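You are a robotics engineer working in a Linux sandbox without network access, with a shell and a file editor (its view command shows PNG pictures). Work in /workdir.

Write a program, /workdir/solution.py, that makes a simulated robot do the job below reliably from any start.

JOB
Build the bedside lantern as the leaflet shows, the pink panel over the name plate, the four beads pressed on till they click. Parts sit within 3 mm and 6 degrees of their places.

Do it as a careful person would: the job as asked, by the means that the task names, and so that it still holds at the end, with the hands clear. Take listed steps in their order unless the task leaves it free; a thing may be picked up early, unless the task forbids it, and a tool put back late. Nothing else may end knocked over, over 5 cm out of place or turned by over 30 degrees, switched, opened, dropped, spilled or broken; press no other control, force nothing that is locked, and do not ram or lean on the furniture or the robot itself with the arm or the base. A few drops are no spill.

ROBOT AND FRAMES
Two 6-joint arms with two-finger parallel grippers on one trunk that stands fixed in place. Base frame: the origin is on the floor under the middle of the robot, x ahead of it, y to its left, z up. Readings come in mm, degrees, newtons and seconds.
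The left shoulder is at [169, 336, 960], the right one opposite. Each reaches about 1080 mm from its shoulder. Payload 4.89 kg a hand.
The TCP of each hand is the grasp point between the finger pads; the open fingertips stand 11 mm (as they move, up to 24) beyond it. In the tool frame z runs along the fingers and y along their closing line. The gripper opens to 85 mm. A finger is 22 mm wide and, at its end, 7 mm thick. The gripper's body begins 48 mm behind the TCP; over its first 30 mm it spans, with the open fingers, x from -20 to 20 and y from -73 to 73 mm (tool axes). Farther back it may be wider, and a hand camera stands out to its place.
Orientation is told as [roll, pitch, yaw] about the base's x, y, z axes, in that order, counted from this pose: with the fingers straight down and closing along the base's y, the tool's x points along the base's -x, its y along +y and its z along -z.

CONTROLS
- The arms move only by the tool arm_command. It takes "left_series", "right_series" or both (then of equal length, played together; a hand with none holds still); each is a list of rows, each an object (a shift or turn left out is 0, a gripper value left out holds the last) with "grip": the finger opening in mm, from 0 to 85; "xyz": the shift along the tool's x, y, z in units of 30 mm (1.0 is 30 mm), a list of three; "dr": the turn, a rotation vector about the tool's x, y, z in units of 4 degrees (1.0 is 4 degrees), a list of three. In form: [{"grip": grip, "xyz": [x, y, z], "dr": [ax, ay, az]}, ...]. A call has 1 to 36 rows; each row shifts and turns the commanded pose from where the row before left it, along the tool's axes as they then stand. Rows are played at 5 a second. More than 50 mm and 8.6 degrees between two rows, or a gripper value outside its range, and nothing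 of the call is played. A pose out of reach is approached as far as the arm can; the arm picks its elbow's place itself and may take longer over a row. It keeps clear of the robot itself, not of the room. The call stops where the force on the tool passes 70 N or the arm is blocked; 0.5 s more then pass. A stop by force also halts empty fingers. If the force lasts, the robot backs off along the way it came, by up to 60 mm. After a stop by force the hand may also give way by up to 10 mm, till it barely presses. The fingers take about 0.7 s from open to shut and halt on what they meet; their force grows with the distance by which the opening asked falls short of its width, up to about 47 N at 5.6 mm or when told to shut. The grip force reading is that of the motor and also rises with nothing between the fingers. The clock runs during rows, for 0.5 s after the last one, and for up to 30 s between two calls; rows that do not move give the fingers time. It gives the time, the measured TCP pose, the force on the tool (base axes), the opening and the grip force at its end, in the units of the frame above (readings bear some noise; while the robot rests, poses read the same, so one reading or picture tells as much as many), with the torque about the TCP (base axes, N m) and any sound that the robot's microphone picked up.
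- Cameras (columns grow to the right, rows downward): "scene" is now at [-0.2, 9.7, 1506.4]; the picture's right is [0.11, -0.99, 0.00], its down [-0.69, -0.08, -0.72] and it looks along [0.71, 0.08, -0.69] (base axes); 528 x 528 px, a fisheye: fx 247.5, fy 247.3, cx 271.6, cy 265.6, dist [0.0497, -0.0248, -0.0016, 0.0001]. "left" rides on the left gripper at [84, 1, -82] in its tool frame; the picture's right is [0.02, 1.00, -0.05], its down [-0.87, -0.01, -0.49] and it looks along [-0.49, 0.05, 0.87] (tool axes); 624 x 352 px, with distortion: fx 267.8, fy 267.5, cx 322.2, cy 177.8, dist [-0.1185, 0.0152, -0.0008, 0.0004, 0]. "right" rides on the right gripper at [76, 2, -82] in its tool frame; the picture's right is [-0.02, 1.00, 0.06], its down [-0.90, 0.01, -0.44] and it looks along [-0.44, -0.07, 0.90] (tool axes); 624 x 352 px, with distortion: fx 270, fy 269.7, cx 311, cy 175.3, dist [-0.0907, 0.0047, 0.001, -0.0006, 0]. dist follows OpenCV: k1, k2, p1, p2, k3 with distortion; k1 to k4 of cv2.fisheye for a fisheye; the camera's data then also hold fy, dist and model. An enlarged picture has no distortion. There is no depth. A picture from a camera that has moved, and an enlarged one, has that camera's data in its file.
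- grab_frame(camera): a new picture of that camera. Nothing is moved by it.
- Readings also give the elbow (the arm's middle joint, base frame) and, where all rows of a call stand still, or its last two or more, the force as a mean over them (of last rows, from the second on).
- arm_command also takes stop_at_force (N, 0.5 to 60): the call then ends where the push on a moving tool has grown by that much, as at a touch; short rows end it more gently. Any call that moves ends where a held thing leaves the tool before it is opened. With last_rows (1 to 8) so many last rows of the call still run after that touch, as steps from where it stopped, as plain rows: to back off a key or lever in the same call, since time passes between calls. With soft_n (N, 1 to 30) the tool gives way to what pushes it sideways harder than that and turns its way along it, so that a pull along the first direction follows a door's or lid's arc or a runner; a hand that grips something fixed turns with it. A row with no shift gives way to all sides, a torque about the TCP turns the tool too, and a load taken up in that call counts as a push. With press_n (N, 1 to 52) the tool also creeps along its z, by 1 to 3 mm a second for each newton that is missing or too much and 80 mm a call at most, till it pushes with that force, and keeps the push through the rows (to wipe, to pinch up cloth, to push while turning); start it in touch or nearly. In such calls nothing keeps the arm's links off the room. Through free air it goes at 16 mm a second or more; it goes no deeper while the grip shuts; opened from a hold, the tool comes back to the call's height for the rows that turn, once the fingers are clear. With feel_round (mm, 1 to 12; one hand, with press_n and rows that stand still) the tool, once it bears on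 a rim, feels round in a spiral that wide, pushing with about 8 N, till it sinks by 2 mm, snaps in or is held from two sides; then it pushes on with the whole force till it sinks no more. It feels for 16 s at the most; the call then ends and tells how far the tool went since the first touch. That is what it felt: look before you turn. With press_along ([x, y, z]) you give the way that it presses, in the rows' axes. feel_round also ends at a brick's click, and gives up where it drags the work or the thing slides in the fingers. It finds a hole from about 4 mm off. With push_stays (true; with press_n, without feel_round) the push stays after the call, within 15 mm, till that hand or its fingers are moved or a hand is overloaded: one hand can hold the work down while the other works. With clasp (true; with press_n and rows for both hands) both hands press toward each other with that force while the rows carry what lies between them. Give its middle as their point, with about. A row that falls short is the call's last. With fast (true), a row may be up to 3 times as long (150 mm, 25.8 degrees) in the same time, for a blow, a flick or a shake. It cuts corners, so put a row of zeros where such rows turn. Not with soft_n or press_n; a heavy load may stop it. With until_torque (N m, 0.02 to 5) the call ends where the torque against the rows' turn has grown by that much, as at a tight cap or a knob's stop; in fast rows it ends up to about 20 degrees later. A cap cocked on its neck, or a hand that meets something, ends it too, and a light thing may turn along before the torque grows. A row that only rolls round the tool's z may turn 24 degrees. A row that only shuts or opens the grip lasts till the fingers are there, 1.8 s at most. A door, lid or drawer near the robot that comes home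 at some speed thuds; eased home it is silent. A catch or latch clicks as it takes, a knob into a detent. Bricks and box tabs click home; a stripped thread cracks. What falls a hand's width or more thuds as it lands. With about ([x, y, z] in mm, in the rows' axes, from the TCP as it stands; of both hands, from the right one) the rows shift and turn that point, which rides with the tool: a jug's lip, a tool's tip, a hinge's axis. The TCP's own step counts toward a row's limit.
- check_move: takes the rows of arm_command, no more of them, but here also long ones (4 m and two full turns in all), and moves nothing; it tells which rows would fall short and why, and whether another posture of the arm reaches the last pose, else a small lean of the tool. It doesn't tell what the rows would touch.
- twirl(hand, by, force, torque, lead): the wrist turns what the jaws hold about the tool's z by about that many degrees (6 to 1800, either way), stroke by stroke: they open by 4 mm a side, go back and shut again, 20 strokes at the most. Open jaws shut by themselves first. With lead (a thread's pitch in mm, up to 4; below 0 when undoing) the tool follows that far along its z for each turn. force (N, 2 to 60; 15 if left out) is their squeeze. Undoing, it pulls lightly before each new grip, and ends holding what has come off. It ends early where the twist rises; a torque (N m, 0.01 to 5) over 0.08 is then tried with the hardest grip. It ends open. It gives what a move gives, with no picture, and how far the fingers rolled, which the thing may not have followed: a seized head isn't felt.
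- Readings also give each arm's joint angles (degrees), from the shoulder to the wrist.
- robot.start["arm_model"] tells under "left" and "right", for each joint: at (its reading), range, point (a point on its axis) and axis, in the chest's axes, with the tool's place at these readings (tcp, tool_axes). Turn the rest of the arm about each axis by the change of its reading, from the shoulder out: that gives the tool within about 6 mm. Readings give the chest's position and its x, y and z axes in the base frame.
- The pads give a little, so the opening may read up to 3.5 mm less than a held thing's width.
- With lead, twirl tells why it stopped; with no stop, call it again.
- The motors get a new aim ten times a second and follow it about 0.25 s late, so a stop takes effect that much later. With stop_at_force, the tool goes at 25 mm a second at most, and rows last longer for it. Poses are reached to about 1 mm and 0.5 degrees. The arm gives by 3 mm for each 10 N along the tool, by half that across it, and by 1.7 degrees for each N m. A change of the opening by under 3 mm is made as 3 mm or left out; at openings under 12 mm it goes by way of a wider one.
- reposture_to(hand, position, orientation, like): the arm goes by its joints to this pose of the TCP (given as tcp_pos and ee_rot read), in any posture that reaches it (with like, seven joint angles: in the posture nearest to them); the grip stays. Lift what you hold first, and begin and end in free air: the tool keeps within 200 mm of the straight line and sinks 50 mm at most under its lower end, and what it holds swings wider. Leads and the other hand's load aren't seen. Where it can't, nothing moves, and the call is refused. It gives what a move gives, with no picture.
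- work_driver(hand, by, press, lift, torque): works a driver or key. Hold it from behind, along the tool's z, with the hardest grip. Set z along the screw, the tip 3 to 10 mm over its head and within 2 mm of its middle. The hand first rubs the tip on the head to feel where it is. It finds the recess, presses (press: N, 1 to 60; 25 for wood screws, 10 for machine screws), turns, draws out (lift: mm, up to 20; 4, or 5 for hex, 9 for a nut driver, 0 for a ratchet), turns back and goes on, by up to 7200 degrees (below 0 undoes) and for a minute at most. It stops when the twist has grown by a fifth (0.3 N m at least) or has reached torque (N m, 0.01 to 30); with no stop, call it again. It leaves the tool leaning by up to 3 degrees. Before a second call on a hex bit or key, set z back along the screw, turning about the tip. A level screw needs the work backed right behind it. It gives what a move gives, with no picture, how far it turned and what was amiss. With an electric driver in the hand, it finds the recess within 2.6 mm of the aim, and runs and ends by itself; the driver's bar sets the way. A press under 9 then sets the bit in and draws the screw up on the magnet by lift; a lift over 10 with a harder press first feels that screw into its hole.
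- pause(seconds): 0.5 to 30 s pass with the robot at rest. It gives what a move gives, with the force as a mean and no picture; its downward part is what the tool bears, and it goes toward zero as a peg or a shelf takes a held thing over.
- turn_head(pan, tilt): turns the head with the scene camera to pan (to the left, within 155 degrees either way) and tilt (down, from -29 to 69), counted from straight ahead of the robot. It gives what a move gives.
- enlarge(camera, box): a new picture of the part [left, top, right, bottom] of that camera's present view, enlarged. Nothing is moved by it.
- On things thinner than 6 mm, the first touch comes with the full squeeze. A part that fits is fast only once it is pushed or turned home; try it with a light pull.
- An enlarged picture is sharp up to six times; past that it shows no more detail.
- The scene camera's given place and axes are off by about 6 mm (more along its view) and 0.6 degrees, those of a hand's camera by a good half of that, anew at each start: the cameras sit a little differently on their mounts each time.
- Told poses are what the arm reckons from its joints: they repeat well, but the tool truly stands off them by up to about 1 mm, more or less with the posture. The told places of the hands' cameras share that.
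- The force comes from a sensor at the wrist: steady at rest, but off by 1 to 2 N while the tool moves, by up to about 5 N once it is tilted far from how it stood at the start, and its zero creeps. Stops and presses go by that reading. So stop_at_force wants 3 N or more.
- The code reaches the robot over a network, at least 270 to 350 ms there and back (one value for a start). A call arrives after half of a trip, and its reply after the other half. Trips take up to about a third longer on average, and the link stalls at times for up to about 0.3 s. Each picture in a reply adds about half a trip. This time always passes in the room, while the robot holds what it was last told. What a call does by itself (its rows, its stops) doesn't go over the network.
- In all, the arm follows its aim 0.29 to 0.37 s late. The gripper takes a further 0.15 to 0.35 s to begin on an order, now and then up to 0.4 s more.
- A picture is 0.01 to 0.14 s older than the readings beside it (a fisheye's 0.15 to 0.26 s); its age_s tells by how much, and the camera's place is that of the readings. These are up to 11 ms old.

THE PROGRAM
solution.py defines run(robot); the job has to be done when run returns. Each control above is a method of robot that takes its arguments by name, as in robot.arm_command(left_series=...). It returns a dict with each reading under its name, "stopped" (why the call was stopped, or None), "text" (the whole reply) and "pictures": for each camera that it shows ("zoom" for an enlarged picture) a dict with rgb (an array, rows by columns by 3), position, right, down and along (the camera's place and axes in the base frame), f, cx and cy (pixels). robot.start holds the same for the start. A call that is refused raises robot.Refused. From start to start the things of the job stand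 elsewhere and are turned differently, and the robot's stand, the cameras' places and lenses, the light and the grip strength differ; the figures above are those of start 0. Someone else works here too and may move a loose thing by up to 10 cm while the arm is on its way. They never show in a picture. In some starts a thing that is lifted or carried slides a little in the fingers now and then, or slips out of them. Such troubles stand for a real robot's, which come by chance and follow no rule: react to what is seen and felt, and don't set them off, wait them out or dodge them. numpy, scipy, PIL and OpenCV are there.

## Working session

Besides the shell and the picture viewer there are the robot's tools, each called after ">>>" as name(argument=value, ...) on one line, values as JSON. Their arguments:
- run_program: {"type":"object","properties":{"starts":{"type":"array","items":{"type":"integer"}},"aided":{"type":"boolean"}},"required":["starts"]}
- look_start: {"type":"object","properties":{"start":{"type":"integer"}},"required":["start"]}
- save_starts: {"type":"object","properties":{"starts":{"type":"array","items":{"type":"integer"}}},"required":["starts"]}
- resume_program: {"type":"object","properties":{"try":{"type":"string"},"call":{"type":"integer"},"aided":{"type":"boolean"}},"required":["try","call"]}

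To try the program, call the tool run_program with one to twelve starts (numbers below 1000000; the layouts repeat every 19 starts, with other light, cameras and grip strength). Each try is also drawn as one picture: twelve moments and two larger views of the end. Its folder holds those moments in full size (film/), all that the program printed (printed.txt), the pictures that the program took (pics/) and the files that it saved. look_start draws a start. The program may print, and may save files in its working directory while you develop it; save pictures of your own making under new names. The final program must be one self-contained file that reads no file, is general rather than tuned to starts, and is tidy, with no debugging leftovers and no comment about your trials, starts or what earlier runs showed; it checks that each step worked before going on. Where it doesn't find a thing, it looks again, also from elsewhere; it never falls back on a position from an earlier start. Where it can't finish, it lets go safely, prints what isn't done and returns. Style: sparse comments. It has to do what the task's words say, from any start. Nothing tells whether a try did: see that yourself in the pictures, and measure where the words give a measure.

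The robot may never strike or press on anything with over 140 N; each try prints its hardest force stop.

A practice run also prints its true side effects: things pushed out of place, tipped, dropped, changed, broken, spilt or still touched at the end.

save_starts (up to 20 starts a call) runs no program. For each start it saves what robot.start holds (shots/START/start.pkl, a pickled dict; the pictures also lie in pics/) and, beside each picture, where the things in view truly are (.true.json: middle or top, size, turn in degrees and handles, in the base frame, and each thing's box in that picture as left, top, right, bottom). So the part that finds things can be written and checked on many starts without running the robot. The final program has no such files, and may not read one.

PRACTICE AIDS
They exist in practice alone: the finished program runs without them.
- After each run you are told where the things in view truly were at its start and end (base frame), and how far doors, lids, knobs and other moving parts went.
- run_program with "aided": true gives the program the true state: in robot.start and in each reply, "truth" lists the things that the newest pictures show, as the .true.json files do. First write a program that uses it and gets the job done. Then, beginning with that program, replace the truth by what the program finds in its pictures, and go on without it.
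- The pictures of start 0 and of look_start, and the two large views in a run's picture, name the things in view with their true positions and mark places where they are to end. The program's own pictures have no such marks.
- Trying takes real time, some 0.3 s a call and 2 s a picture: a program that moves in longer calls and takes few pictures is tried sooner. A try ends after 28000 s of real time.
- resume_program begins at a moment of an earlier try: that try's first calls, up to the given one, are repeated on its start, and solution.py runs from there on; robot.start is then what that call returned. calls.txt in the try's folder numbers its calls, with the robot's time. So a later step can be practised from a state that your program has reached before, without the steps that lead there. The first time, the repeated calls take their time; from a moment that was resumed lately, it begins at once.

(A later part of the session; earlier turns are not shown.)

```bash
cd /workdir && cat src/a_geom.py src/e_robot.py
```

```text
"""Builds the bedside lantern as its leaflet shows.

Poses are 4x4 matrices in the robot's base frame (mm, degrees). A part's origin is the middle of
its foot. A hand's frame has its origin at the TCP, z toward the wrist and the camera on the -x side.
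"""
import collections
import contextlib
import functools
import itertools

import cv2
import numpy as np
from numpy.linalg import inv, norm
from scipy.linalg import block_diag
from scipy.ndimage import gaussian_filter1d
from scipy.spatial import ConvexHull, KDTree
from scipy.spatial.transform import Rotation

TOOL_AXES = np.array([-1, 1, -1])

# The kit's measures at its nominal size; the actual size is measured on the base.
BASE_HALF, BASE_TOP, RING, PITCH = 66.0, 28.0, 5.9, 48.0
TENON, POST_TOP, PIN_TIP = 18.0, 133.0, 150.8
PANEL_HALF, PANEL_TOP = 42.7, 112.8
ROOF_HALF, ROOF_PLATE, PLINTH_TOP, ROOF_TOP = 69.0, 6.0, 14.0, 32.0
CANDLE_BODY, CANDLE_TOP, BEAD_TOP = 45.0, 65.8, 18.4
TRAY_FLOOR, RIM, RACK = 4.0, 11.0, 25.0
CORNERS = ((1, 1), (-1, 1), (-1, -1), (1, -1))
PANELS = ("blue", "green", "yellow", "pink")
PARTS = ("candle", "post", *PANELS, "roof", "bead")

# height, width between the jaws, height of the fingertips in the grip, length of the way into its place,
# leeway in the felt end of that way, turn that leaves it the same, tilt it may stand at, step of the search
Kind = collections.namedtuple("Kind", "height width tips entry leeway symmetry wobble grid")
KINDS = {
    "base": Kind(BASE_TOP, 0, 0, 0, 0, 90, 0, 6),
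    "candle": Kind(CANDLE_TOP, 44, 12, RING, 4, 7.5, 0, 2),
    "post": Kind(PIN_TIP, 18, 92, TENON, 7, 90, 1, 2.5),
    "roof": Kind(ROOF_TOP, 24, PLINTH_TOP + 1.5, PIN_TIP - POST_TOP, 4, 90, 0.3, 6),
    "bead": Kind(BEAD_TOP, 17.5, 3, PIN_TIP - POST_TOP - ROOF_PLATE, 4, 7.5, 0, 2.5),
    **dict.fromkeys(PANELS, Kind(PANEL_TOP, 3, 74, POST_TOP - TENON, 12, 180, 2.5, 4)),
}

# How far a fitted part may sit off its place: x, y, z, roll, pitch, yaw.
PLAY = {"candle": (0.7, 0.7, 0, 0, 0, 0), "post": (0, 0, 0, 1, 1, 1), "roof": (1.5, 1.5, 0, 0, 0, 1.5),
        "bead": (1.5, 1.5, 0, 0, 0, 0), **dict.fromkeys(PANELS, (0, 0.7, 0, 0.7, 0, 0))}

# The leaflet's page: its dark figures (middle, half size, squareness), the cells of the panel
# steps, and where a cell shows the part's icon and a panel at the front, right, back and left.
SHEET_LEAN = 28.0
FIGURES = (((-152, 221), (45, 28), 1.3), ((-27, 55), (29, 37), 2.5), ((123, 47), (34, 34), 8))
PANEL_CELLS = ((147, 229), (-152, 140), (-52, 140), (48, 140))
ICON, PANEL_SPOTS = (38, 36), ((-7, -5), (12, 2), (5, 11), (-11, 9))

# A usual table's height, only to aim the first looks; the true height is felt.
TABLE_GUESS = 740.0
TABLE_TINT = (1.025, 1.02, 0.955)

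# Least hue, greatest hue and least saturation, with the wood's hue set to 20 degrees.
COLOURS = {
    "wood": (5, 32, 0.24), "brass": (31, 62, 0.52), "red": (-14, 9, 0.42),
    "pink": (-65, 8, 0.14), "yellow": (35, 70, 0.28), "green": (74, 170, 0.1),
    "blue": (174, 240, 0.125),
}

# How far in from the contour a glossy thing's colour may begin, and how far a contour may seem swollen.
SHEEN = {"red": 3.0, "brass": 1.0}
SWELL = 0.2
UNDECIDED = 0.35


# Geometry

def pose(x=0.0, y=0.0, z=0.0, roll=0.0, pitch=0.0, yaw=0.0):
    angles = np.radians([roll, pitch, yaw])
    (cr, cp, cy), (sr, sp, sy) = np.cos(angles), np.sin(angles)
    return np.array([[cy * cp, cy * sp * sr - sy * cr, cy * sp * cr + sy * sr, x],
                     [sy * cp, sy * sp * sr + cy * cr, sy * sp * cr - cy * sr, y],
                     [-sp, cp * sr, cp * cr, z],
                     [0, 0, 0, 1.0]])


def scaling(factor):
    return np.diag([factor, factor, factor, 1.0])


def apply(T, points):
    return np.asarray(points, float) @ T[:3, :3].T + T[:3, 3]


def apply_all(poses, points):
    return points @ poses[:, :3, :3].transpose(0, 2, 1) + poses[:, None, :3, 3]


def raised(T, height):
    return pose(z=height) @ T


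def wrap(angle, period=360.0):
    return (angle + period / 2) % period - period / 2


def heading(vector):
    return float(np.degrees(np.arctan2(vector[1], vector[0])))


def yaw_of(T):
    return heading((T[0, 0] + T[1, 1], T[1, 0] - T[0, 1]))


def tilt_of(T):
    return float(np.degrees(np.arccos(np.clip(T[2, 2], -1, 1))))


def turn_vector(T):
    return Rotation.from_matrix(T[:3, :3]).as_rotvec(degrees=True)


def turning(vector):
    T = np.eye(4)
    T[:3, :3] = Rotation.from_rotvec(vector, degrees=True).as_matrix()
    return T


def gap(A, B):
    return float(norm(A[:3, 3] - B[:3, 3]))


def box(xs, ys, zs):
    return np.array(list(itertools.product(xs, ys, zs)), float)


def slab(half, low, high):
    return box((-half, half), (-half, half), (low, high))


def lathe(*profile):
    a = np.linspace(0, 2 * np.pi, 28, endpoint=False)
    return np.vstack([np.c_[r * np.cos(a), r * np.sin(a), np.full_like(a, z)] for r, z in profile])


class Solid:
    """A convex piece of a model or, given a normal, the flat mouth of a hole in that colour."""

    def __init__(self, points, colour=None, weight=1.0, normal=None, dark=False):
        self.points = np.asarray(points, float)
        self.colour, self.weight, self.dark = colour, weight, dark
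        self.normal = None if normal is None else np.asarray(normal, float)
        self.centre = self.points.mean(0)
        self.radius = norm(self.points - self.centre, axis=1).max()
        if normal is None:
            self.planes = np.unique(ConvexHull(self.points).equations.round(6), axis=0)

    def hides(self, eye, points, margin):
        rays = points - eye
        nearest = np.clip(rays @ (self.centre - eye) / (rays * rays).sum(1), 0, 1)
        hidden = norm(eye + rays * nearest[:, None] - self.centre, axis=1) < self.radius + margin
        if hidden.any():
            start = self.planes[:, :3] @ eye + self.planes[:, 3] - margin
            rate = rays[hidden] @ self.planes[:, :3].T + 1e-9
            cross = -start / rate
            enter = np.where(rate < 0, cross, 0).max(1)
            hidden[hidden] = enter < np.where(rate > 0, cross, 1).min(1)
        return hidden

    def distances(self, points):
        return (points @ self.planes[:, :3].T + self.planes[:, 3]).max(1)

    def cloud(self):
        """Points spread over the surface."""
        step = 5.0 if self.radius < 150 else 15.0
        axes = [np.linspace(low, high, int((high - low) / step) + 2)
                for low, high in zip(self.points.min(0), self.points.max(0))]
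        grid = box(*axes)
        depth = -self.distances(grid)
        return np.vstack([self.points, grid[(depth > -0.01) & (depth < step * 0.7)]])


@functools.lru_cache(None)
def model_of(kind, size):
    def solid(points, *args, **kwargs):
        return Solid(points * size, *args, **kwargs)

    up = (0, 0, 1)
    holes = [np.array([x * PITCH, y * PITCH, 0]) for x, y in CORNERS]
    if kind == "base":
        return [solid(slab(BASE_HALF, 0, BASE_TOP), "wood"),
                solid(lathe((26.6, BASE_TOP), (26.6, BASE_TOP + RING)), "brass", 0.5),
                *(solid(slab(6.2, BASE_TOP, BASE_TOP) + c, "wood", 2, up, True) for c in holes)]
    if kind == "candle":
        return [solid(lathe((1.5, CANDLE_BODY), (4.2, 51.5), (0.7, CANDLE_TOP)), "flame", 2),
                solid(lathe((21, 0), (22, 1), (22, CANDLE_BODY - 1), (21, CANDLE_BODY)), "wax", 0.7)]
    if kind == "post":
        groove = box((8.8,), (-2.6, 2.6), (TENON, POST_TOP))
        faces = [pose(yaw=a) for a in (0, 90, 180, 270)]
        return [solid(lathe((3, POST_TOP), (3, PIN_TIP - 5), (1, PIN_TIP)), "brass", 3),
                solid(slab(8.9, TENON, POST_TOP), "wood"),
                solid(np.vstack([slab(4, 0, 0), slab(5.9, 3, TENON)]), "wood"),
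                *(solid(apply(F, groove), "wood", 0.5, F[:3, 0], True) for F in faces)]
    if kind == "roof":
        return [solid(slab(ROOF_HALF, 0, ROOF_PLATE), "wood"),
                solid(slab(30, ROOF_PLATE, PLINTH_TOP)),
                solid(lathe((12, PLINTH_TOP), (12, 28), (4, ROOF_TOP))),
                *(solid(lathe((3.8, ROOF_PLATE)) + c, "wood", 0.5, up) for c in holes)]
    if kind == "bead":
        return [solid(lathe((8, 0), (9, 1), (9, 12), (8, 15), (5.5, 17.3), (1, BEAD_TOP)), "red")]
    if kind in PANELS:
        return [solid(box((-PANEL_HALF, PANEL_HALF), (-1.5, 1.5), (0, PANEL_TOP)), kind)]
    if kind == "rack":
        return [solid(box((-50, 50), (-14, 14), (-5, RACK - 5)))]
    if kind == "hand":
        return hand_model(0)
    if kind == "leaflet":
        return [Solid(np.vstack([box((-210, 210), (0, 195), (0,)), box((-210, 210), (95, 135), (268,))]))]
    racks = ((67, 103),) if kind == "post tray" else ((45, 68), (92, 115))
    return [*(solid(box((-115, 115), (131 * side, 135 * side), (0, RIM))) for side in (1, -1)),
            *(solid(box((111 * side, 115 * side), (-135, 135), (0, RIM))) for side in (1, -1)),
            *(solid(box((-106, 106), rack, (0, RACK))) for rack in racks)]


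def corners(model, T):
    return apply(T, np.vstack([solid.points for solid in model]))


def lowest(model, T):
    return corners(model, T)[:, 2].min()


def tip_length(opening):
    """How far the fingertips stand beyond the TCP."""
    return np.sqrt(57.15 ** 2 - (opening / 2 - 5.5) ** 2) - 33.7


@functools.lru_cache(None)
def hand_model(opening):
    """The fingers with their links, the gripper's body, the camera and the wrist."""
    y, z = opening / 2, -tip_length(opening)
    finger = [box((-11, 11), (y, y + 7.4), (z, z + 37.5)),
              box((-8, 8), (y + 7, y + 14), (z + 7, z + 45)),
              np.vstack([box((-19.5, 19.5), (y + 1.5, y + 14), (z + 39,)),
                         box((-19.5, 19.5), (y + 31,), (z + 50,)),
                         box((-19.5, 19.5), (7, 54 + y * 0.45), (82,))])]
    rest = [box((-20, 20), (-40, 40), (48, 78)), box((-100, -40), (-16, 16), (68, 120)),
            box((20, 58), (-20, 20), (65, 110)), lathe((42, 78), (42, 190)), lathe((62, 190), (62, 300))]
    return [Solid(p * (1, side, 1)) for p in finger for side in (1, -1)] + [Solid(p) for p in rest]


# The robot

class Setback(Exception):
    """An attempt went wrong and may be made again."""


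class Slipped(Setback):
    """The held part has left the fingers."""


class Stuck(Setback):
    """Another attempt is unlikely to go better."""


class Camera:
    def __init__(self, robot, name):
        self.robot, self.name, self.lens = robot, name, robot.start["pictures"][name]
        self.correction, self.gains, self.hue_shift = np.eye(4), np.ones(3), 0.0

    def frame(self, told, points, blockers=()):
        """An enlarged picture that just holds the points."""
        lens, local = self.lens, apply(inv(told @ self.correction), points)
        slopes = local[:, :2] / np.maximum(local[:, 2:], 5.0)
        radius = norm(slopes, axis=1, keepdims=True) + 1e-9
        bent = np.arctan(radius) if lens.get("model") == "fisheye" else np.minimum(radius, 1.6)
        bent = bent * (1 + lens["dist"][0] * bent ** 2 + lens["dist"][1] * bent ** 4)
        extent = np.array(lens["rgb"].shape[1::-1])
        pixels = np.clip((lens["cx"], lens["cy"]) + lens["f"] * slopes * bent / radius, 0, extent)
        half = extent / 2 * np.clip((np.ptp(pixels, axis=0) / extent).max(), 0.18, 1)
        middle = np.clip((pixels.min(0) + pixels.max(0)) / 2, half, extent - half)
        corners = np.round([*(middle - half), *(middle + half)]).astype(int).tolist()
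        return View(self.robot.enlarge(camera=self.name, box=corners)["pictures"]["zoom"], self, blockers)

    def balance(self, view):
        """Takes out the colour cast by the picture's near-grey parts and its wood."""
        pixels, gains = view.picture["rgb"][::4, ::4].reshape(-1, 3) + 1.0, np.ones(3)
        for tolerance in (0.35, 0.2, 0.15):
            even = pixels / gains
            grey = pixels[(np.ptp(even, axis=1) < tolerance * even.max(1)) & (abs(pixels.max(1) - 155) < 90)]
            if len(grey):
                gains = np.median(grey / grey.mean(1, keepdims=True), 0)
        self.gains = gains / TABLE_TINT
        view.refresh()
        hue, saturation, value = view.hsv.reshape(-1, 3).T
        wood = hue[(hue < 34) & (saturation > 0.3) & (saturation < 0.6) & (value > 0.15)]
        self.hue_shift = float(np.median(wood)) - 20 if len(wood) else 0.0


class Head:
    def __init__(self, robot):
        self.robot, self.camera = robot, Camera(robot, "scene")
        self.told = camera_pose(self.camera.lens)

    def turn(self, pan, tilt):
        self.robot.turn_head(pan=pan, tilt=tilt)
        self.told = camera_pose(self.robot.grab_frame(camera="scene")["pictures"]["scene"])

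    def look(self, points):
        return self.camera.frame(self.told, points)


class Arm:
    REACH, ROLL = 808.0, 170.0

    def __init__(self, robot, name):
        self.robot, self.name, self.camera = robot, name, Camera(robot, name)
        self.side = 1 if name == "left" else -1
        self.root = np.array([60.0, 420.0 * self.side, 960.0])
        self.home = pose(400, 560 * self.side, 1110, yaw=30 * self.side)
        self.least_opening, self.clicks, self.stays = None, 0, False
        self.read(robot.start)
        self.mount = inv(self.pose) @ camera_pose(self.camera.lens)

    def read(self, reply):
        self.pose = pose(*reply[self.name + "_tcp_pos"], *reply[self.name + "_ee_rot"])
        self.opening, self.force = reply[self.name + "_opening"], np.array(reply[self.name + "_ft_force"])

    def look(self, points):
        return self.camera.frame(self.pose @ self.mount, points, [(hand_model(self.opening)[:6], self.pose)])

    def posture(self, hand):
        """The arm's stretch, the heading of its plane and its wrist's roll for a pose of the hand."""
        wrist = apply(hand, (0, 0, 242)) - self.root
        radius = np.sqrt(max(wrist[:2] @ wrist[:2] - 134 ** 2, 1))
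        azimuth = heading(wrist) + self.side * heading((radius, 134))
        x, y, z = (pose(yaw=-azimuth) @ hand)[:3, :3].T
        out = np.array([z[2], 0, -z[0]]) / np.hypot(z[0], z[2])
        return norm((radius, 0, wrist[2]) - 100 * out), azimuth, heading((out @ x, -out @ y))

    def links(self, hand):
        """Points along the wrist and the forearm, seen from above."""
        chain = np.array([(0, 0, 0), (-100, 0, 0), (-100, 127, 0), (-200, 127, 0), (-300, 127, 0)])
        return apply(pose(*apply(hand, (0, 0, 242)), yaw=self.posture(hand)[1]), chain * (1, self.side, 1))[:, :2]

    def reaches(self, *hands):
        return all(200 < stretch < self.REACH and abs(roll) < self.ROLL
                   for stretch, _, roll in map(self.posture, hands))

    def nearest(self, hand):
        """A pose to look from, drawn in and turned as far as the arm needs."""
        for _ in range(6):
            stretch, azimuth, roll = self.posture(hand)
            pull = apply(pose(yaw=azimuth), (np.clip(stretch, 210, self.REACH - 2) - stretch, 0, 0))
            hand = pose(*pull) @ hand @ pose(yaw=np.clip(roll, 2 - self.ROLL, self.ROLL - 2) - roll)
        return hand

    def coordinates(self, hand):
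        _, azimuth, roll = self.posture(hand)
        yaw = azimuth + roll + wrap(yaw_of(hand) - azimuth - roll)
        return np.r_[hand[:3, 3], turn_vector(hand @ pose(yaw=-yaw)), yaw]

    def line(self, start, end, step):
        """Poses along a straight line, turning the way that the wrist's range allows."""
        first = self.coordinates(start)
        change = self.coordinates(end) - first
        count = int(max(norm(change[:3]) / step, norm(change[3:]) / 8.2)) + 1
        return [pose(*q[:3]) @ turning(q[3:6]) @ pose(yaw=q[6])
                for q in first + change * np.arange(1, count + 1)[:, None] / count]

    def attainable(self, goal, point=(0, 0, 0)):
        """The pose that whole steps of the drive (1 mm, half a degree) lead to, with a point of the hand kept true."""
        T = turning(np.round(2 * turn_vector(goal @ inv(self.pose))) / 2) @ self.pose
        T[:3, 3] = self.pose[:3, 3]
        return pose(*np.round(apply(goal, point) - apply(T, point))) @ T

    def play(self, rows, **options):
        """Plays rows; tells whether they ran to their end."""
        for first in range(0, len(rows), 36):
            reply = self.robot.arm_command(**{self.name + "_series": rows[first:first + 36]}, **options)
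            self.read(reply)
            self.clicks += any(sound in str(reply.get("heard")) for sound in ("snap", "click"))
            if self.least_opening is not None:
                if self.opening < self.least_opening or "left the tool" in str(reply["stopped"]):
                    self.least_opening = None
                    raise Slipped("it slipped out of the fingers")
            if reply["stopped"]:
                return False
        return True

    def follow(self, poses, grip=None, **options):
        rows = []
        for before, after in zip([self.pose, *poses], [*poses, poses[-1]]):
            change = inv(before) @ after
            rows.append({"xyz": (TOOL_AXES * change[:3, 3] / 30).tolist(),
                         "dr": (TOOL_AXES * turn_vector(change) / 4).tolist()})
        if grip is not None:
            rows[0]["grip"] = float(grip)
        return self.play(rows, **options)

    def move(self, *goals, step=45.0, grip=None):
        poses, goals = [], [*goals[:-1], self.attainable(goals[-1])]
        for start, goal in zip([self.pose, *goals], goals):
            poses += self.line(start, goal, step) + [goal]
        if not self.follow(poses, grip):
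            raise Setback("the arm was stopped on its way")

    def settle(self, goal, point=(0, 0, 0)):
        """Goes to a nearby pose as exactly as the drive can."""
        for _ in range(3):
            aim = self.attainable(goal, point)
            if abs(apply(goal, point) - apply(self.pose, point)).max() < 0.7 and np.allclose(aim[:3, :3], self.pose[:3, :3], atol=0.01):
                break
            self.move(aim, step=15)

    def feel(self, shift, force, step=5.0):
        """Moves by a shift until the push has grown by the force; tells whether it did."""
        return not self.follow(self.line(self.pose, pose(*np.round(shift)) @ self.pose, step), stop_at_force=force)

    def sink(self, height, force, step=5.0):
        return self.feel((0, 0, height - self.pose[2, 3]), force, step)

    def downward(self):
        return (-TOOL_AXES * self.pose[2, :3]).tolist()

    def feel_round(self):
        self.play([{}, {}], press_n=9, feel_round=4, press_along=self.downward())

    def grip(self, opening):
        self.least_opening = None
        self.play([{"grip": float(opening)}, {}])
```

```bash
cd /workdir && sed -n 1,450p src/f_build.py
```

```text
# The job

Plan = collections.namedtuple("Plan", "cost arm thing spin grasp")
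Tipping = collections.namedtuple("Tipping", "cost key arm path in_hand stop")
TIPPING_GAP = 36.0
# How far the fingers may point out of a fallen panel's plane, and how deep they then reach past its edge.
PINCHES = ((0, 22), (22, 15), (38, 10), (48, 8), (48, 6))


def spins_of(kind):
    return [pose(yaw=spin) for spin in np.arange(0, 360, max(KINDS[kind].symmetry, 15))]


def backed(hand, thing, extra=0.0):
    """The hand drawn up between its own jaws till its fingertips are clear of a thing."""
    way = np.array([0, 0, 1.0]) - hand[:3, 1] * hand[2, 1] + 0.05 * hand[:3, 2]
    way /= norm(way)
    overlap = (thing.points @ way).max() - (corners(hand_model(0)[:2], hand) @ way).min()
    return pose(*(way * (overlap + 10 + extra))) @ hand


def flush(in_hand):
    """How a panel that is gripped askew comes to lie between the pads."""
    axis = np.cross(in_hand[:3, 1] * np.sign(in_hand[1, 1]), (0, 1, 0))
    T = pose(z=-15) @ turning(np.degrees(axis) / np.sinc(np.arcsin(norm(axis)) / np.pi)) @ pose(z=15) @ in_hand
    return pose(y=-T[1, 3]) @ T


def tipping_path(panel, quarter, corner, spin):
    """The far edge of a lying panel, the open hand's poses that tip it up about it, and how it's then held.

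    A corner of one pad presses the panel against a stop and lifts its near edge. The hand then turns
    about that corner till the rest of the pad is under the panel.
    """
    edge, pivot = panel.pose @ panel.rim(quarter), panel.pose @ panel.rim(quarter + 2) @ pose(pitch=180)
    pivot = pivot @ pose(yaw=180 * (pivot[2, 1] < 0))
    slope = heading(pivot[2, 1:3])
    # the panel's slope, the push along it, the hand's lean, twist and swivel, and the depth on the pad
    stages = [(slope, -6, 7, 0, 12, 0), (slope, 0, 7, 0, 12, 0), (slope, 4, 7, 0, 12, 0), (slope + 7, 4, 7, 0, 12, 0),
              (slope + 13, 4, 7, 22, 12, 0), (38, 4, 28, 22, 0, 0), (38, 0, 28, 22, 0, 12)]
    steps = np.vstack([stages[:2], *(np.linspace(a, b, 6)[1:] for a, b in zip(stages[1:], stages[2:]))])
    path = [pivot @ pose(roll=slope - rise) @ pose(z=gap(edge, pivot) - push, roll=rise + lean - 90)
            @ pose(z=-depth, pitch=corner * twist) @ pose(yaw=-corner * swivel)
            @ pose(11 * corner, TIPPING_GAP / 2, tip_length(TIPPING_GAP), yaw=spin)
            for rise, push, lean, twist, swivel, depth in steps]
    tipped = pivot @ pose(roll=slope - 46) @ inv(pivot) @ panel.pose
    return pivot @ pose(roll=slope), path, flush(inv(path[-1]) @ tipped)


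class Builder:
    def __init__(self, robot):
        self.robot, self.head = robot, Head(robot)
        self.arms = [Arm(robot, "left"), Arm(robot, "right")]
        self.world = self.active = self.in_hand = self.panels = None
        self.measured, self.steps, self.origins, self.tipped = [], [], {}, collections.Counter()

    # Moving about

    def other(self, arm):
        return self.arms[arm is self.arms[0]]

    def room(self, arm, hand, opening, cloud):
        """How much room the hand and its load have at a pose."""
        held = arm.least_opening and self.world.held
        bodies = [(hand_model(opening), hand)] + ([(held.model, hand @ self.in_hand)] if held else [])
        return min(clearance(bodies, cloud), *(lowest(*body) - self.world.level for body in bodies))

    def travel(self, arm, goal, opening=None):
        """Goes up, across and down, as low as leaves good room; the other arm makes way first."""
        if goal is not arm.home:
            self.park(self.other(arm))
            self.active = arm
        cloud, widest, routes = self.world.cloud(), round(max(arm.opening, opening or 0)), []
        low = min(arm.pose[2, 3], goal[2, 3])
        for height in np.arange(low, max(low + 1, self.world.level + 480), 20):
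            start, end = (arm.nearest(raised(T, height - T[2, 3])) if height > T[2, 3] + 1 else T
                          for T in (arm.pose, goal))
            room = min(self.room(arm, T, widest, cloud) for T in [start, *arm.line(start, end, 25)])
            routes.append((room - height / 100, start, end))
            if room > min(25, 3 + 0.25 * gap(start, end) + 0.4 * norm(turn_vector(inv(start) @ end))):
                routes = routes[-1:]
                break
        _, start, end = max(routes, key=lambda route: route[0])
        if opening is not None and gap(start, arm.pose) > 1 and abs(opening - arm.opening) > 3:
            arm.move(start)
        arm.move(*[T for T in (start, end) if gap(T, arm.pose) > 2 and T is not goal], goal, grip=opening)
        if gap(arm.pose, goal) > 2.5:
            arm.move(goal)

    def park(self, *arms):
        for arm in arms or self.arms:
            if gap(arm.pose, arm.home) > 20 and not arm.stays:
                self.travel(arm, arm.home)

    @contextlib.contextmanager
    def staying(self, arm):
        """Leaves an arm where it is, as an obstacle, while the other one works."""
        hand, arm.stays = Thing("hand", 1.0, arm.pose), True
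        self.world.fixtures.append(hand)
        try:
            yield
        finally:
            self.world.fixtures.remove(hand)
            arm.stays = False

    # Getting ready

    def find_base(self):
        wide = self.head.look(box((420, 1250), (-560, 560), (TABLE_GUESS,)))
        self.head.camera.balance(wide)
        level = self.world.level if self.world else TABLE_GUESS
        found = [entry for size in (0.88, 0.96, 1.04, 1.12)
                 for entry in guesses(wide, "base", size, standing("base"), level, 3)]
        for _, base in sorted(found, key=lambda entry: -entry[0])[:6]:
            view = self.head.look(base.around(90))
            self.head.camera.balance(view)

            def place(x):
                return base.pose @ pose(*x[:2], yaw=x[2]) @ scaling(1 + x[3])

            x, (outline,) = fit([(view, base.model, place, ())], (8, 8, 5, 0.08), 8)
            trace("base", base.pose[:3, 3], base.size, x, outline.support(place(x)), outline.support(place(x), 1))
            if outline.support(place(x)) > 0.55 and outline.support(place(x), 1) > 0.4:
                return Thing("base", base.size * (1 + x[3]), base.pose @ pose(*x[:2], yaw=x[2])), view
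        raise Setback("the base can't be found")

    def adjust(self, views, mount, spread, reach):
        """Fits how the views' camera sits and the base's pose and size, within the given spreads."""
        camera, base = views[0].camera, self.world.base
        before = camera.correction
        for pieces, distance in ((1, reach), (None, 3)):
            def placer(view, start=base.pose):
                return lambda x: (view.pose @ inv(pose(*x[:6])) @ view.inverse
                                  @ start @ pose(*x[6:9], yaw=x[9]) @ scaling(1 + x[10]))

            for view in views:
                view.refresh()
            items = [(view, base.model[:pieces], placer(view), ()) for view in views]
            x, outlines = fit(items, (*mount, *spread), distance)
            supports = [outline.support(item[2](x)) for outline, item in zip(outlines, items) if outline.visible > 0.3]
            camera.correction = camera.correction @ pose(*x[:6])
            base = Thing("base", base.size * (1 + x[10]), base.pose @ pose(*x[6:9], yaw=x[9]))
        trace("adjust", camera.name, camera.correction[:3, 3], turn_vector(camera.correction), base.pose[:3, 3], "%.4f" % base.size, np.array(supports))
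        if min(supports, default=0) < 0.5:
            camera.correction = before
            raise Setback("the base isn't where it was seen")
        self.world.base, self.world.level = base, base.pose[2, 3]

    def touch_base(self, arm):
        """Sets the shut fingers down inside the ring; gives how much higher the base is than thought."""
        top = apply(self.world.base.pose, (0, 0, BASE_TOP * self.world.size))
        outward = arm.posture(pose(*top))[1]
        hands = [pose(*top, pitch=-lean, yaw=outward) @ pose(z=tip_length(0)) for lean in range(0, 36, 5)]
        hand = next((hand for hand in hands if arm.reaches(raised(hand, -15), raised(hand, 30))), None)
        if hand is None:
            raise Setback("the base is out of reach")
        self.travel(arm, raised(hand, 18), 0)
        if not arm.sink(hand[2, 3] - 15, 4, 3):
            raise Setback("the base wasn't felt")
        return lowest(hand_model(0), arm.pose) - top[2]

    def measure_base(self, arm):
        """Looks at the base from all round and touches it, which also shows how the hand's camera sits."""
        world = self.world
        sides = sorted((pose(yaw=yaw) for yaw in (0, 90, 180, 270)),
                       key=lambda side: arm.posture(world.base.pose @ side)[2])
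        views = []
        for side, back, height in zip(sides, (70, 35, 70, 35), (290, 215, 290, 215)):
            self.travel(arm, arm.nearest(world.base.pose @ side @ pose(-back, 0, height)), 0)
            views.append(arm.look(world.base.around(15 if self.measured else 45)))
        arm.camera.balance(views[0])
        doubt = (5, 5, 3, 2, 0.002) if self.measured else (20, 20, 20, 3, 0.05)
        self.adjust(views, (3, 3, 0, 0.3, 0.3, 0.4), doubt, 35)
        rise = self.touch_base(arm)
        trace("rise", rise)
        arm.move(raised(arm.pose, 40))
        if abs(rise) > 12:
            raise Setback("the base wasn't felt where it was seen")
        world.base.pose = raised(world.base.pose, rise)
        arm.camera.correction = inv(views[0].told) @ raised(views[0].told @ arm.camera.correction, rise)
        for side in reversed(sides):
            hand = world.base.pose @ side @ pose(z=95)
            if gap(arm.nearest(hand), hand) < 5:
                arm.move(arm.nearest(hand))
                views.append(arm.look(world.base.around(3)))
        self.adjust(views, (3, 3, 1, 0.4, 0.4, 0.4), (2, 2, 0, 1, 0.02), 3)
        self.plate_side(views)
        return len(views) > len(sides)

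    def plate_side(self, views):
        """Turns the base's frame so that the name plate faces its -y."""
        base, scores = self.world.base, {}
        patch = box(np.linspace(-15, 15, 9), (-BASE_HALF - 0.6,), (12, 14, 16)) * base.size
        for yaw, view in itertools.product((0, 90, 180, 270), views):
            T = base.pose @ pose(yaw=yaw)
            sight = apply(inv(T), view.eye) - patch.mean(0)
            if -sight[1] > 0.12 * norm(sight) and view.shows(view.project(apply(T, patch))).all():
                left, middle, right = (sample(view.rgb, view.project(apply(T, patch + (x * base.size, 0, 0)))).mean()
                                       for x in (-45, 0, 45))
                scores.setdefault(yaw, []).append(np.log(middle / max(left, right)))
        ranked = sorted((np.mean(scores.get(yaw, 0.25)), yaw) for yaw in (0, 90, 180, 270))
        trace("plate", ranked)
        if ranked[-1][0] - ranked[-2][0] < 0.15:
            raise Setback("the name plate can't be made out")
        base.pose = base.pose @ pose(yaw=ranked[-1][1])

    def survey(self):
        """With the head's camera: the leaflet, the parts and their trays."""
        world = self.world
        area = box((520, 1300), (-620, 620), (world.level, world.level + 100))
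        for _ in range(2):
            view = self.head.look(area)
            score, T, page = find_leaflet(view, world.level)
            leaflet = Thing("leaflet", 1.0, T)
            area = leaflet.around(25)
        self.panels = read_leaflet(view, page) or self.panels
        if score < 0.5 or not self.panels:
            raise Setback("the leaflet can't be read")
        world.fixtures, world.loose = [leaflet], []
        for side in (1, -1):
            area = box((-190, 170), (110 * side, 480 * side), (0, 130))
            world.discover(self.head.look(area + world.base.pose[:3, 3]))
        world.add_trays()

    def better_place(self):
        """The shift that brings the base within easy reach of both arms, staying between the trays."""
        world = self.world
        middle = world.base.pose[:3, 3]

        def strain(shift):
            return sum(max(0, norm((middle + shift - arm.root)[:2]) - 805) for arm in self.arms)

        if strain(0) < 12:
            return np.zeros(3)
        cloud = world.cloud(world.base)
        best = (strain(0), np.zeros(3))
        for shift in box(np.arange(-220, 1, 10), np.arange(-120, 121, 10), (0,)):
            cost = strain(shift) + 0.2 * norm(shift)
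            if cost < best[0] and (middle + shift)[0] > cloud[:, 0].min() + 50 and world.inset(middle + shift) > 0:
                room = min(clearance([(world.base.model[:1], pose(*(shift * share)) @ world.base.pose)], cloud)
                           for share in (0.25, 0.5, 0.75, 1))
                best = min(best, (cost + 4 * max(0, 15 - room), shift), key=lambda entry: entry[0])
        return best[1]

    def bring_near(self):
        """Slides the bare base to a better place by its ring, if need be; tells whether it did."""
        shift = self.better_place()
        if not shift.any():
            return False
        trace("shift", shift)
        arm = min(self.arms, key=lambda arm: norm(self.world.base.pose[:3, 3] - arm.root))
        self.touch_base(arm)
        arm.move(raised(arm.pose, 1))
        slack = 11 * shift / norm(shift)
        start = arm.pose
        arm.feel(shift + slack, 15)
        self.world.base.pose = pose(*((arm.pose - start)[:2, 3] - slack[:2])) @ self.world.base.pose
        arm.move(pose(*(-slack / 2)) @ arm.pose, raised(pose(*(-slack / 2)) @ arm.pose, 40))
        return True

    def get_ready(self):
        """Finds everything, brings the base within reach and measures it with both hands."""
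        base, seen = self.find_base()
        if self.measured:
            base = Thing("base", self.world.size, base.pose)
        self.world = world = World(base)
        self.survey()
        for arm in sorted(self.arms, key=lambda arm: norm(base.pose[:3, 3] - arm.root)):
            if arm not in self.measured and self.measure_base(arm):
                self.measured.append(arm)
            if seen:
                self.park()
                self.adjust([seen], (5, 5, 8, 0.6, 0.6, 0.3), (0, 0, 0, 0, 0), 35)
                self.survey()
                seen = None
                if self.bring_near() and arm not in self.measured and self.measure_base(arm):
                    self.measured.append(arm)
        size = world.size
        sockets = [pose(x * PITCH * size, y * PITCH * size) for x, y in CORNERS]
        front, roof = pose(0, -PITCH * size, BASE_TOP * size), (BASE_TOP - TENON + POST_TOP) * size
        self.steps = [("candle", pose(z=BASE_TOP * size)),
                      *(("post", raised(corner, (BASE_TOP - TENON) * size)) for corner in sockets),
                      *((colour, pose(yaw=90 * side) @ front) for colour, side in self.panels),
                      ("roof", pose(z=roof)),
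                      *(("bead", raised(corner, roof + ROOF_PLATE * size)) for corner in sockets)]

    # Searching

    def overlook(self, spot, half):
        """Views of a part of the table by the nearer hand, from three sides in turn."""
        arm = min(self.measured, key=lambda arm: norm(spot[:2] - arm.root[:2]) - 60 * (arm is self.active))
        cloud, outward = self.world.cloud(), arm.posture(pose(*spot))[1]
        area = spot + lathe((half, -min(half, spot[2] - self.world.level)), (0.8 * half, 0.8 * half))
        for turn, slant in ((0, 35), (90, 16), (-90, 35)):
            eye = pose(*spot, pitch=-slant, yaw=outward + turn) @ pose(z=min(230 + half, 400), pitch=16)
            hand = arm.nearest(eye @ pose(*-arm.mount[:3, 3]))
            while self.room(arm, hand, 85, cloud) < 20:
                hand = arm.nearest(raised(hand, 20))
            self.travel(arm, hand, 85)
            yield arm.look(area)

    def inspect(self, thing):
        """Looks closely at a part that may lie anyhow."""
        world = self.world
        world.loose.remove(thing)
        views = list(self.overlook(thing.middle, 0.7 * KINDS[thing.kind].height * world.size + 15))
        found = world.discover_fallen(views, thing.kind, [thing.pose])
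        if found:
            found.doubtful = False

    def search(self, kind):
        """Looks for a part where it was lost, then on its tray, then all over the table."""
        world = self.world
        mates = ("roof", *PANELS) if kind in ("roof", *PANELS) else ("candle", "post", "bead")
        tray = "panel tray" if "roof" in mates else "post tray"
        spots = [(world.dropped[kind], 180)] if kind in world.dropped else []
        spots += [(thing.pose[:3, 3], 150) for thing in world.fixtures if thing.kind == tray]
        spots += [(spot + (world.base.pose[0, 3], 0, 0), 200) for spot in box((-100, 120), (0, 330, -330), (0,))]
        for spot, half in spots:
            views = []
            for view in self.overlook(np.array([*spot[:2], world.level]), half):
                views.append(view)
                world.track(view, 10)
                world.discover(view)
                if not any(part.kind in mates for part in world.fitted) and kind not in world.dropped:
                    world.add_trays()
                if self.at_hand(kind):
                    break
            else:
                world.discover_fallen(views, kind)
            if self.confirm(kind):
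                return
        raise Stuck("it can't be found")

    def confirm(self, kind):
        for thing in self.world.known(kind):
            if thing.doubtful:
                self.inspect(thing)
        return self.at_hand(kind)

    def at_hand(self, kind):
        """The parts of a kind that may be taken next; one that was dropped has to come first."""
        known = self.world.known(kind)
        if kind in self.world.dropped and self.world.missing([kind]):
            return []
        return [thing for thing in known if thing.fallen] or known

    # Fetching

    def opening_for(self, kind):
        return KINDS[kind].width * self.world.size + (10 if kind == "bead" else 16)

    def hover(self, kind, hand):
        """Where the hand waits before it sets a part in, so that its camera sees the part and the place."""
        aside = {"candle": (25, 0, 35), "post": (25, 0, 55), "roof": (45, 0, 35), "bead": (8, 0, 26)}
        x, y, z = np.multiply(aside.get(kind, (0, 13, 142)), self.world.size)
        outward = -np.sign(apply(inv(hand), self.world.base.pose[:3, 3])[1])
        return pose(*apply(pose(yaw=yaw_of(hand)), (x, y * outward, z))) @ hand

    def grasps(self, thing):
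        """Ways to hold a part, the plainest first: (handicap, the hand's pose in the part's frame)."""
        spec, size = KINDS[thing.kind], thing.size
        if thing.fallen and thing.kind in PANELS:
            for (skew, depth), lean, share, quarter in itertools.product(
                    PINCHES, (0, 22, -22), (0, 0.4, -0.4, 0.8, -0.8), range(4)):
                shift = share * (PANEL_HALF, PANEL_TOP / 2)[quarter % 2] * size
                for roll in {skew, -skew}:
                    yield (4 * (22 - depth) + abs(lean) + abs(shift) / 2 + abs(wrap(quarter, 4)) * 10,
                           thing.rim(quarter) @ pose(shift, roll=roll)
                           @ pose(0, -6 * np.sign(roll), -depth, pitch=lean) @ pose(z=tip_length(3)))
            return
        for lean in (0, 12, 24, 34, 42, 48, 56, 66, 90) if thing.fallen else (0, 12, 24):
            sine, cosine, depth = np.sin(np.radians(lean)), np.cos(np.radians(lean)), min(10, spec.height / 4)
            if tilt_of(thing.pose) > 45 and lean:
                depth = np.clip((spec.width * size / 2 - 1.5 - 11 * cosine) / sine, -1, depth)
            for (shift, higher), pitch in itertools.product(((0, 0), (4, 0), (-4, 0), (0, 5)), {-lean, lean}):
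                height = spec.tips * size + higher + depth * cosine + 11 * sine
                yield (lean + 3 * abs(shift) + 6 * higher,
                       pose(shift, 0, height, pitch=pitch) @ pose(z=tip_length(spec.width * size) - depth))

    def effort(self, arm, hand, higher, opening, cloud):
        """How awkward a pose of the hand is, reached from a higher one; infinite if it can't be taken."""
        fingers, floor = hand_model(opening), self.world.floor(hand[:3, 3])
        if tilt_of(hand) > 64 or not arm.reaches(hand, higher) or lowest(fingers, hand) < floor - 1:
            return np.inf
        room = min(clearance([(fingers, hand)], cloud[norm(cloud[:, :2] - hand[:2, 3], axis=1) < 300]),
                   lowest(fingers[4:], hand) - floor)
        stretch, _, roll = arm.posture(higher)
        return (40 * np.clip(1 - room / 12, 0, 2) ** 2 + 200 * (room < 0.5) + abs(roll) / 40
                + max(0, stretch - 770) / 4 + tilt_of(hand) ** 2 / 100) if room > -3 else np.inf

    def best_turn(self, arm, kind, target, grasp, cloud):
        """The least effort of setting a part down at a pose, and its turn about its own axis for that."""
        efforts = [self.effort(arm, hand, self.hover(kind, hand), self.opening_for(kind), cloud)
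                   + 12 * (kind == "post" and apply(inv(hand), self.world.base.pose[:3, 3])[0] > 0)
                   for hand in target @ spins_of(kind) @ grasp]
        return min(efforts), spins_of(kind)[np.argmin(efforts)]

    def plan(self, kind, target=None):
        """The best hand, part and grip to take a part of that kind and bring it to a pose, or None."""
        spins, plans = spins_of(kind), []
        for thing in self.at_hand(kind):
            cloud, own = self.world.cloud(thing), []
            for (handicap, grasp), arm in itertools.product(self.grasps(thing), self.measured):
                if arm is self.measured[0] and own and min(plan.cost for plan in own) < 50 + handicap:
                    break
                taking = [self.effort(arm, hand, backed(hand, thing), self.opening_for(kind), cloud)
                          for hand in thing.pose @ spins @ grasp]
                cost = handicap + min(taking) + norm(thing.middle - arm.root) / 15 - 35
                if cost < np.inf and target is not None:
                    cost += self.best_turn(arm, kind, target, grasp, cloud)[0]
                own.append(Plan(cost, arm, thing, spins[np.argmin(taking)], grasp))
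            plans += [plan for plan in own if plan.cost < np.inf]
        return min(plans, key=lambda plan: plan.cost, default=None)

    def take(self, plan):
        """Looks at the part twice on the way down and grips it."""
        world, (_, arm, thing, spin, grasp) = self.world, plan
        hand, flat = thing.pose @ spin @ grasp, thing.kind in PANELS
        trace("fetch", thing.kind, arm.name, "cost %.0f" % plan.cost, thing.pose[:3, 3], "yaw %.0f lean %.0f/%.0f" % (yaw_of(hand), tilt_of(hand), turn_vector(grasp)[1]))
        aside = (100 if flat else 22) * np.sign(hand[:3, 1] @ (arm.root + (0, 0, 2000) - hand[:3, 3]))
        self.travel(arm, arm.nearest(backed(hand, thing, 70) @ pose(y=aside)), self.opening_for(thing.kind))
        views = [arm.look(thing.around(50))]
        world.track(views[0], 8)
        world.discover(views[0])
        if not thing.sure or thing not in world.loose:
            raise Setback("it isn't where it was seen")
        self.travel(arm, backed(thing.pose @ spin @ grasp, thing))
        views.append(arm.look(thing.around(12)))
        thing.refit(views, world.things, 4, 1.5)
        _, support = thing.refit(views if flat else views[1:], world.things, 1, 0, 0.5)
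        trace("  seen", thing.pose[:3, 3], turn_vector(pose(yaw=-yaw_of(thing.pose)) @ thing.pose), "%.2f" % support, check=thing)
        if support < 0.45:
            thing.sure = False
            raise Setback("it isn't where it was seen")
        if flat and not thing.fallen:
            world.artwork.setdefault(thing.kind, thing.artwork(views[0]))
        hand = thing.pose @ spin @ grasp
        arm.settle(backed(hand, thing))
        if arm.feel((hand - arm.pose)[:3, 3], 5):
            if gap(arm.pose, hand) > 3.5:
                arm.move(backed(hand, thing))
                thing.doubtful = thing.fallen
                raise Setback("the fingers met something")
            arm.move(raised(arm.pose, 1.5))
        in_hand = inv(grasp)
        in_hand[[0, 2], 3] = (inv(arm.pose) @ thing.pose)[[0, 2], 3]
        self.grip(arm, thing, flush(inv(arm.pose) @ thing.pose @ spin) if flat and thing.fallen else in_hand)
```

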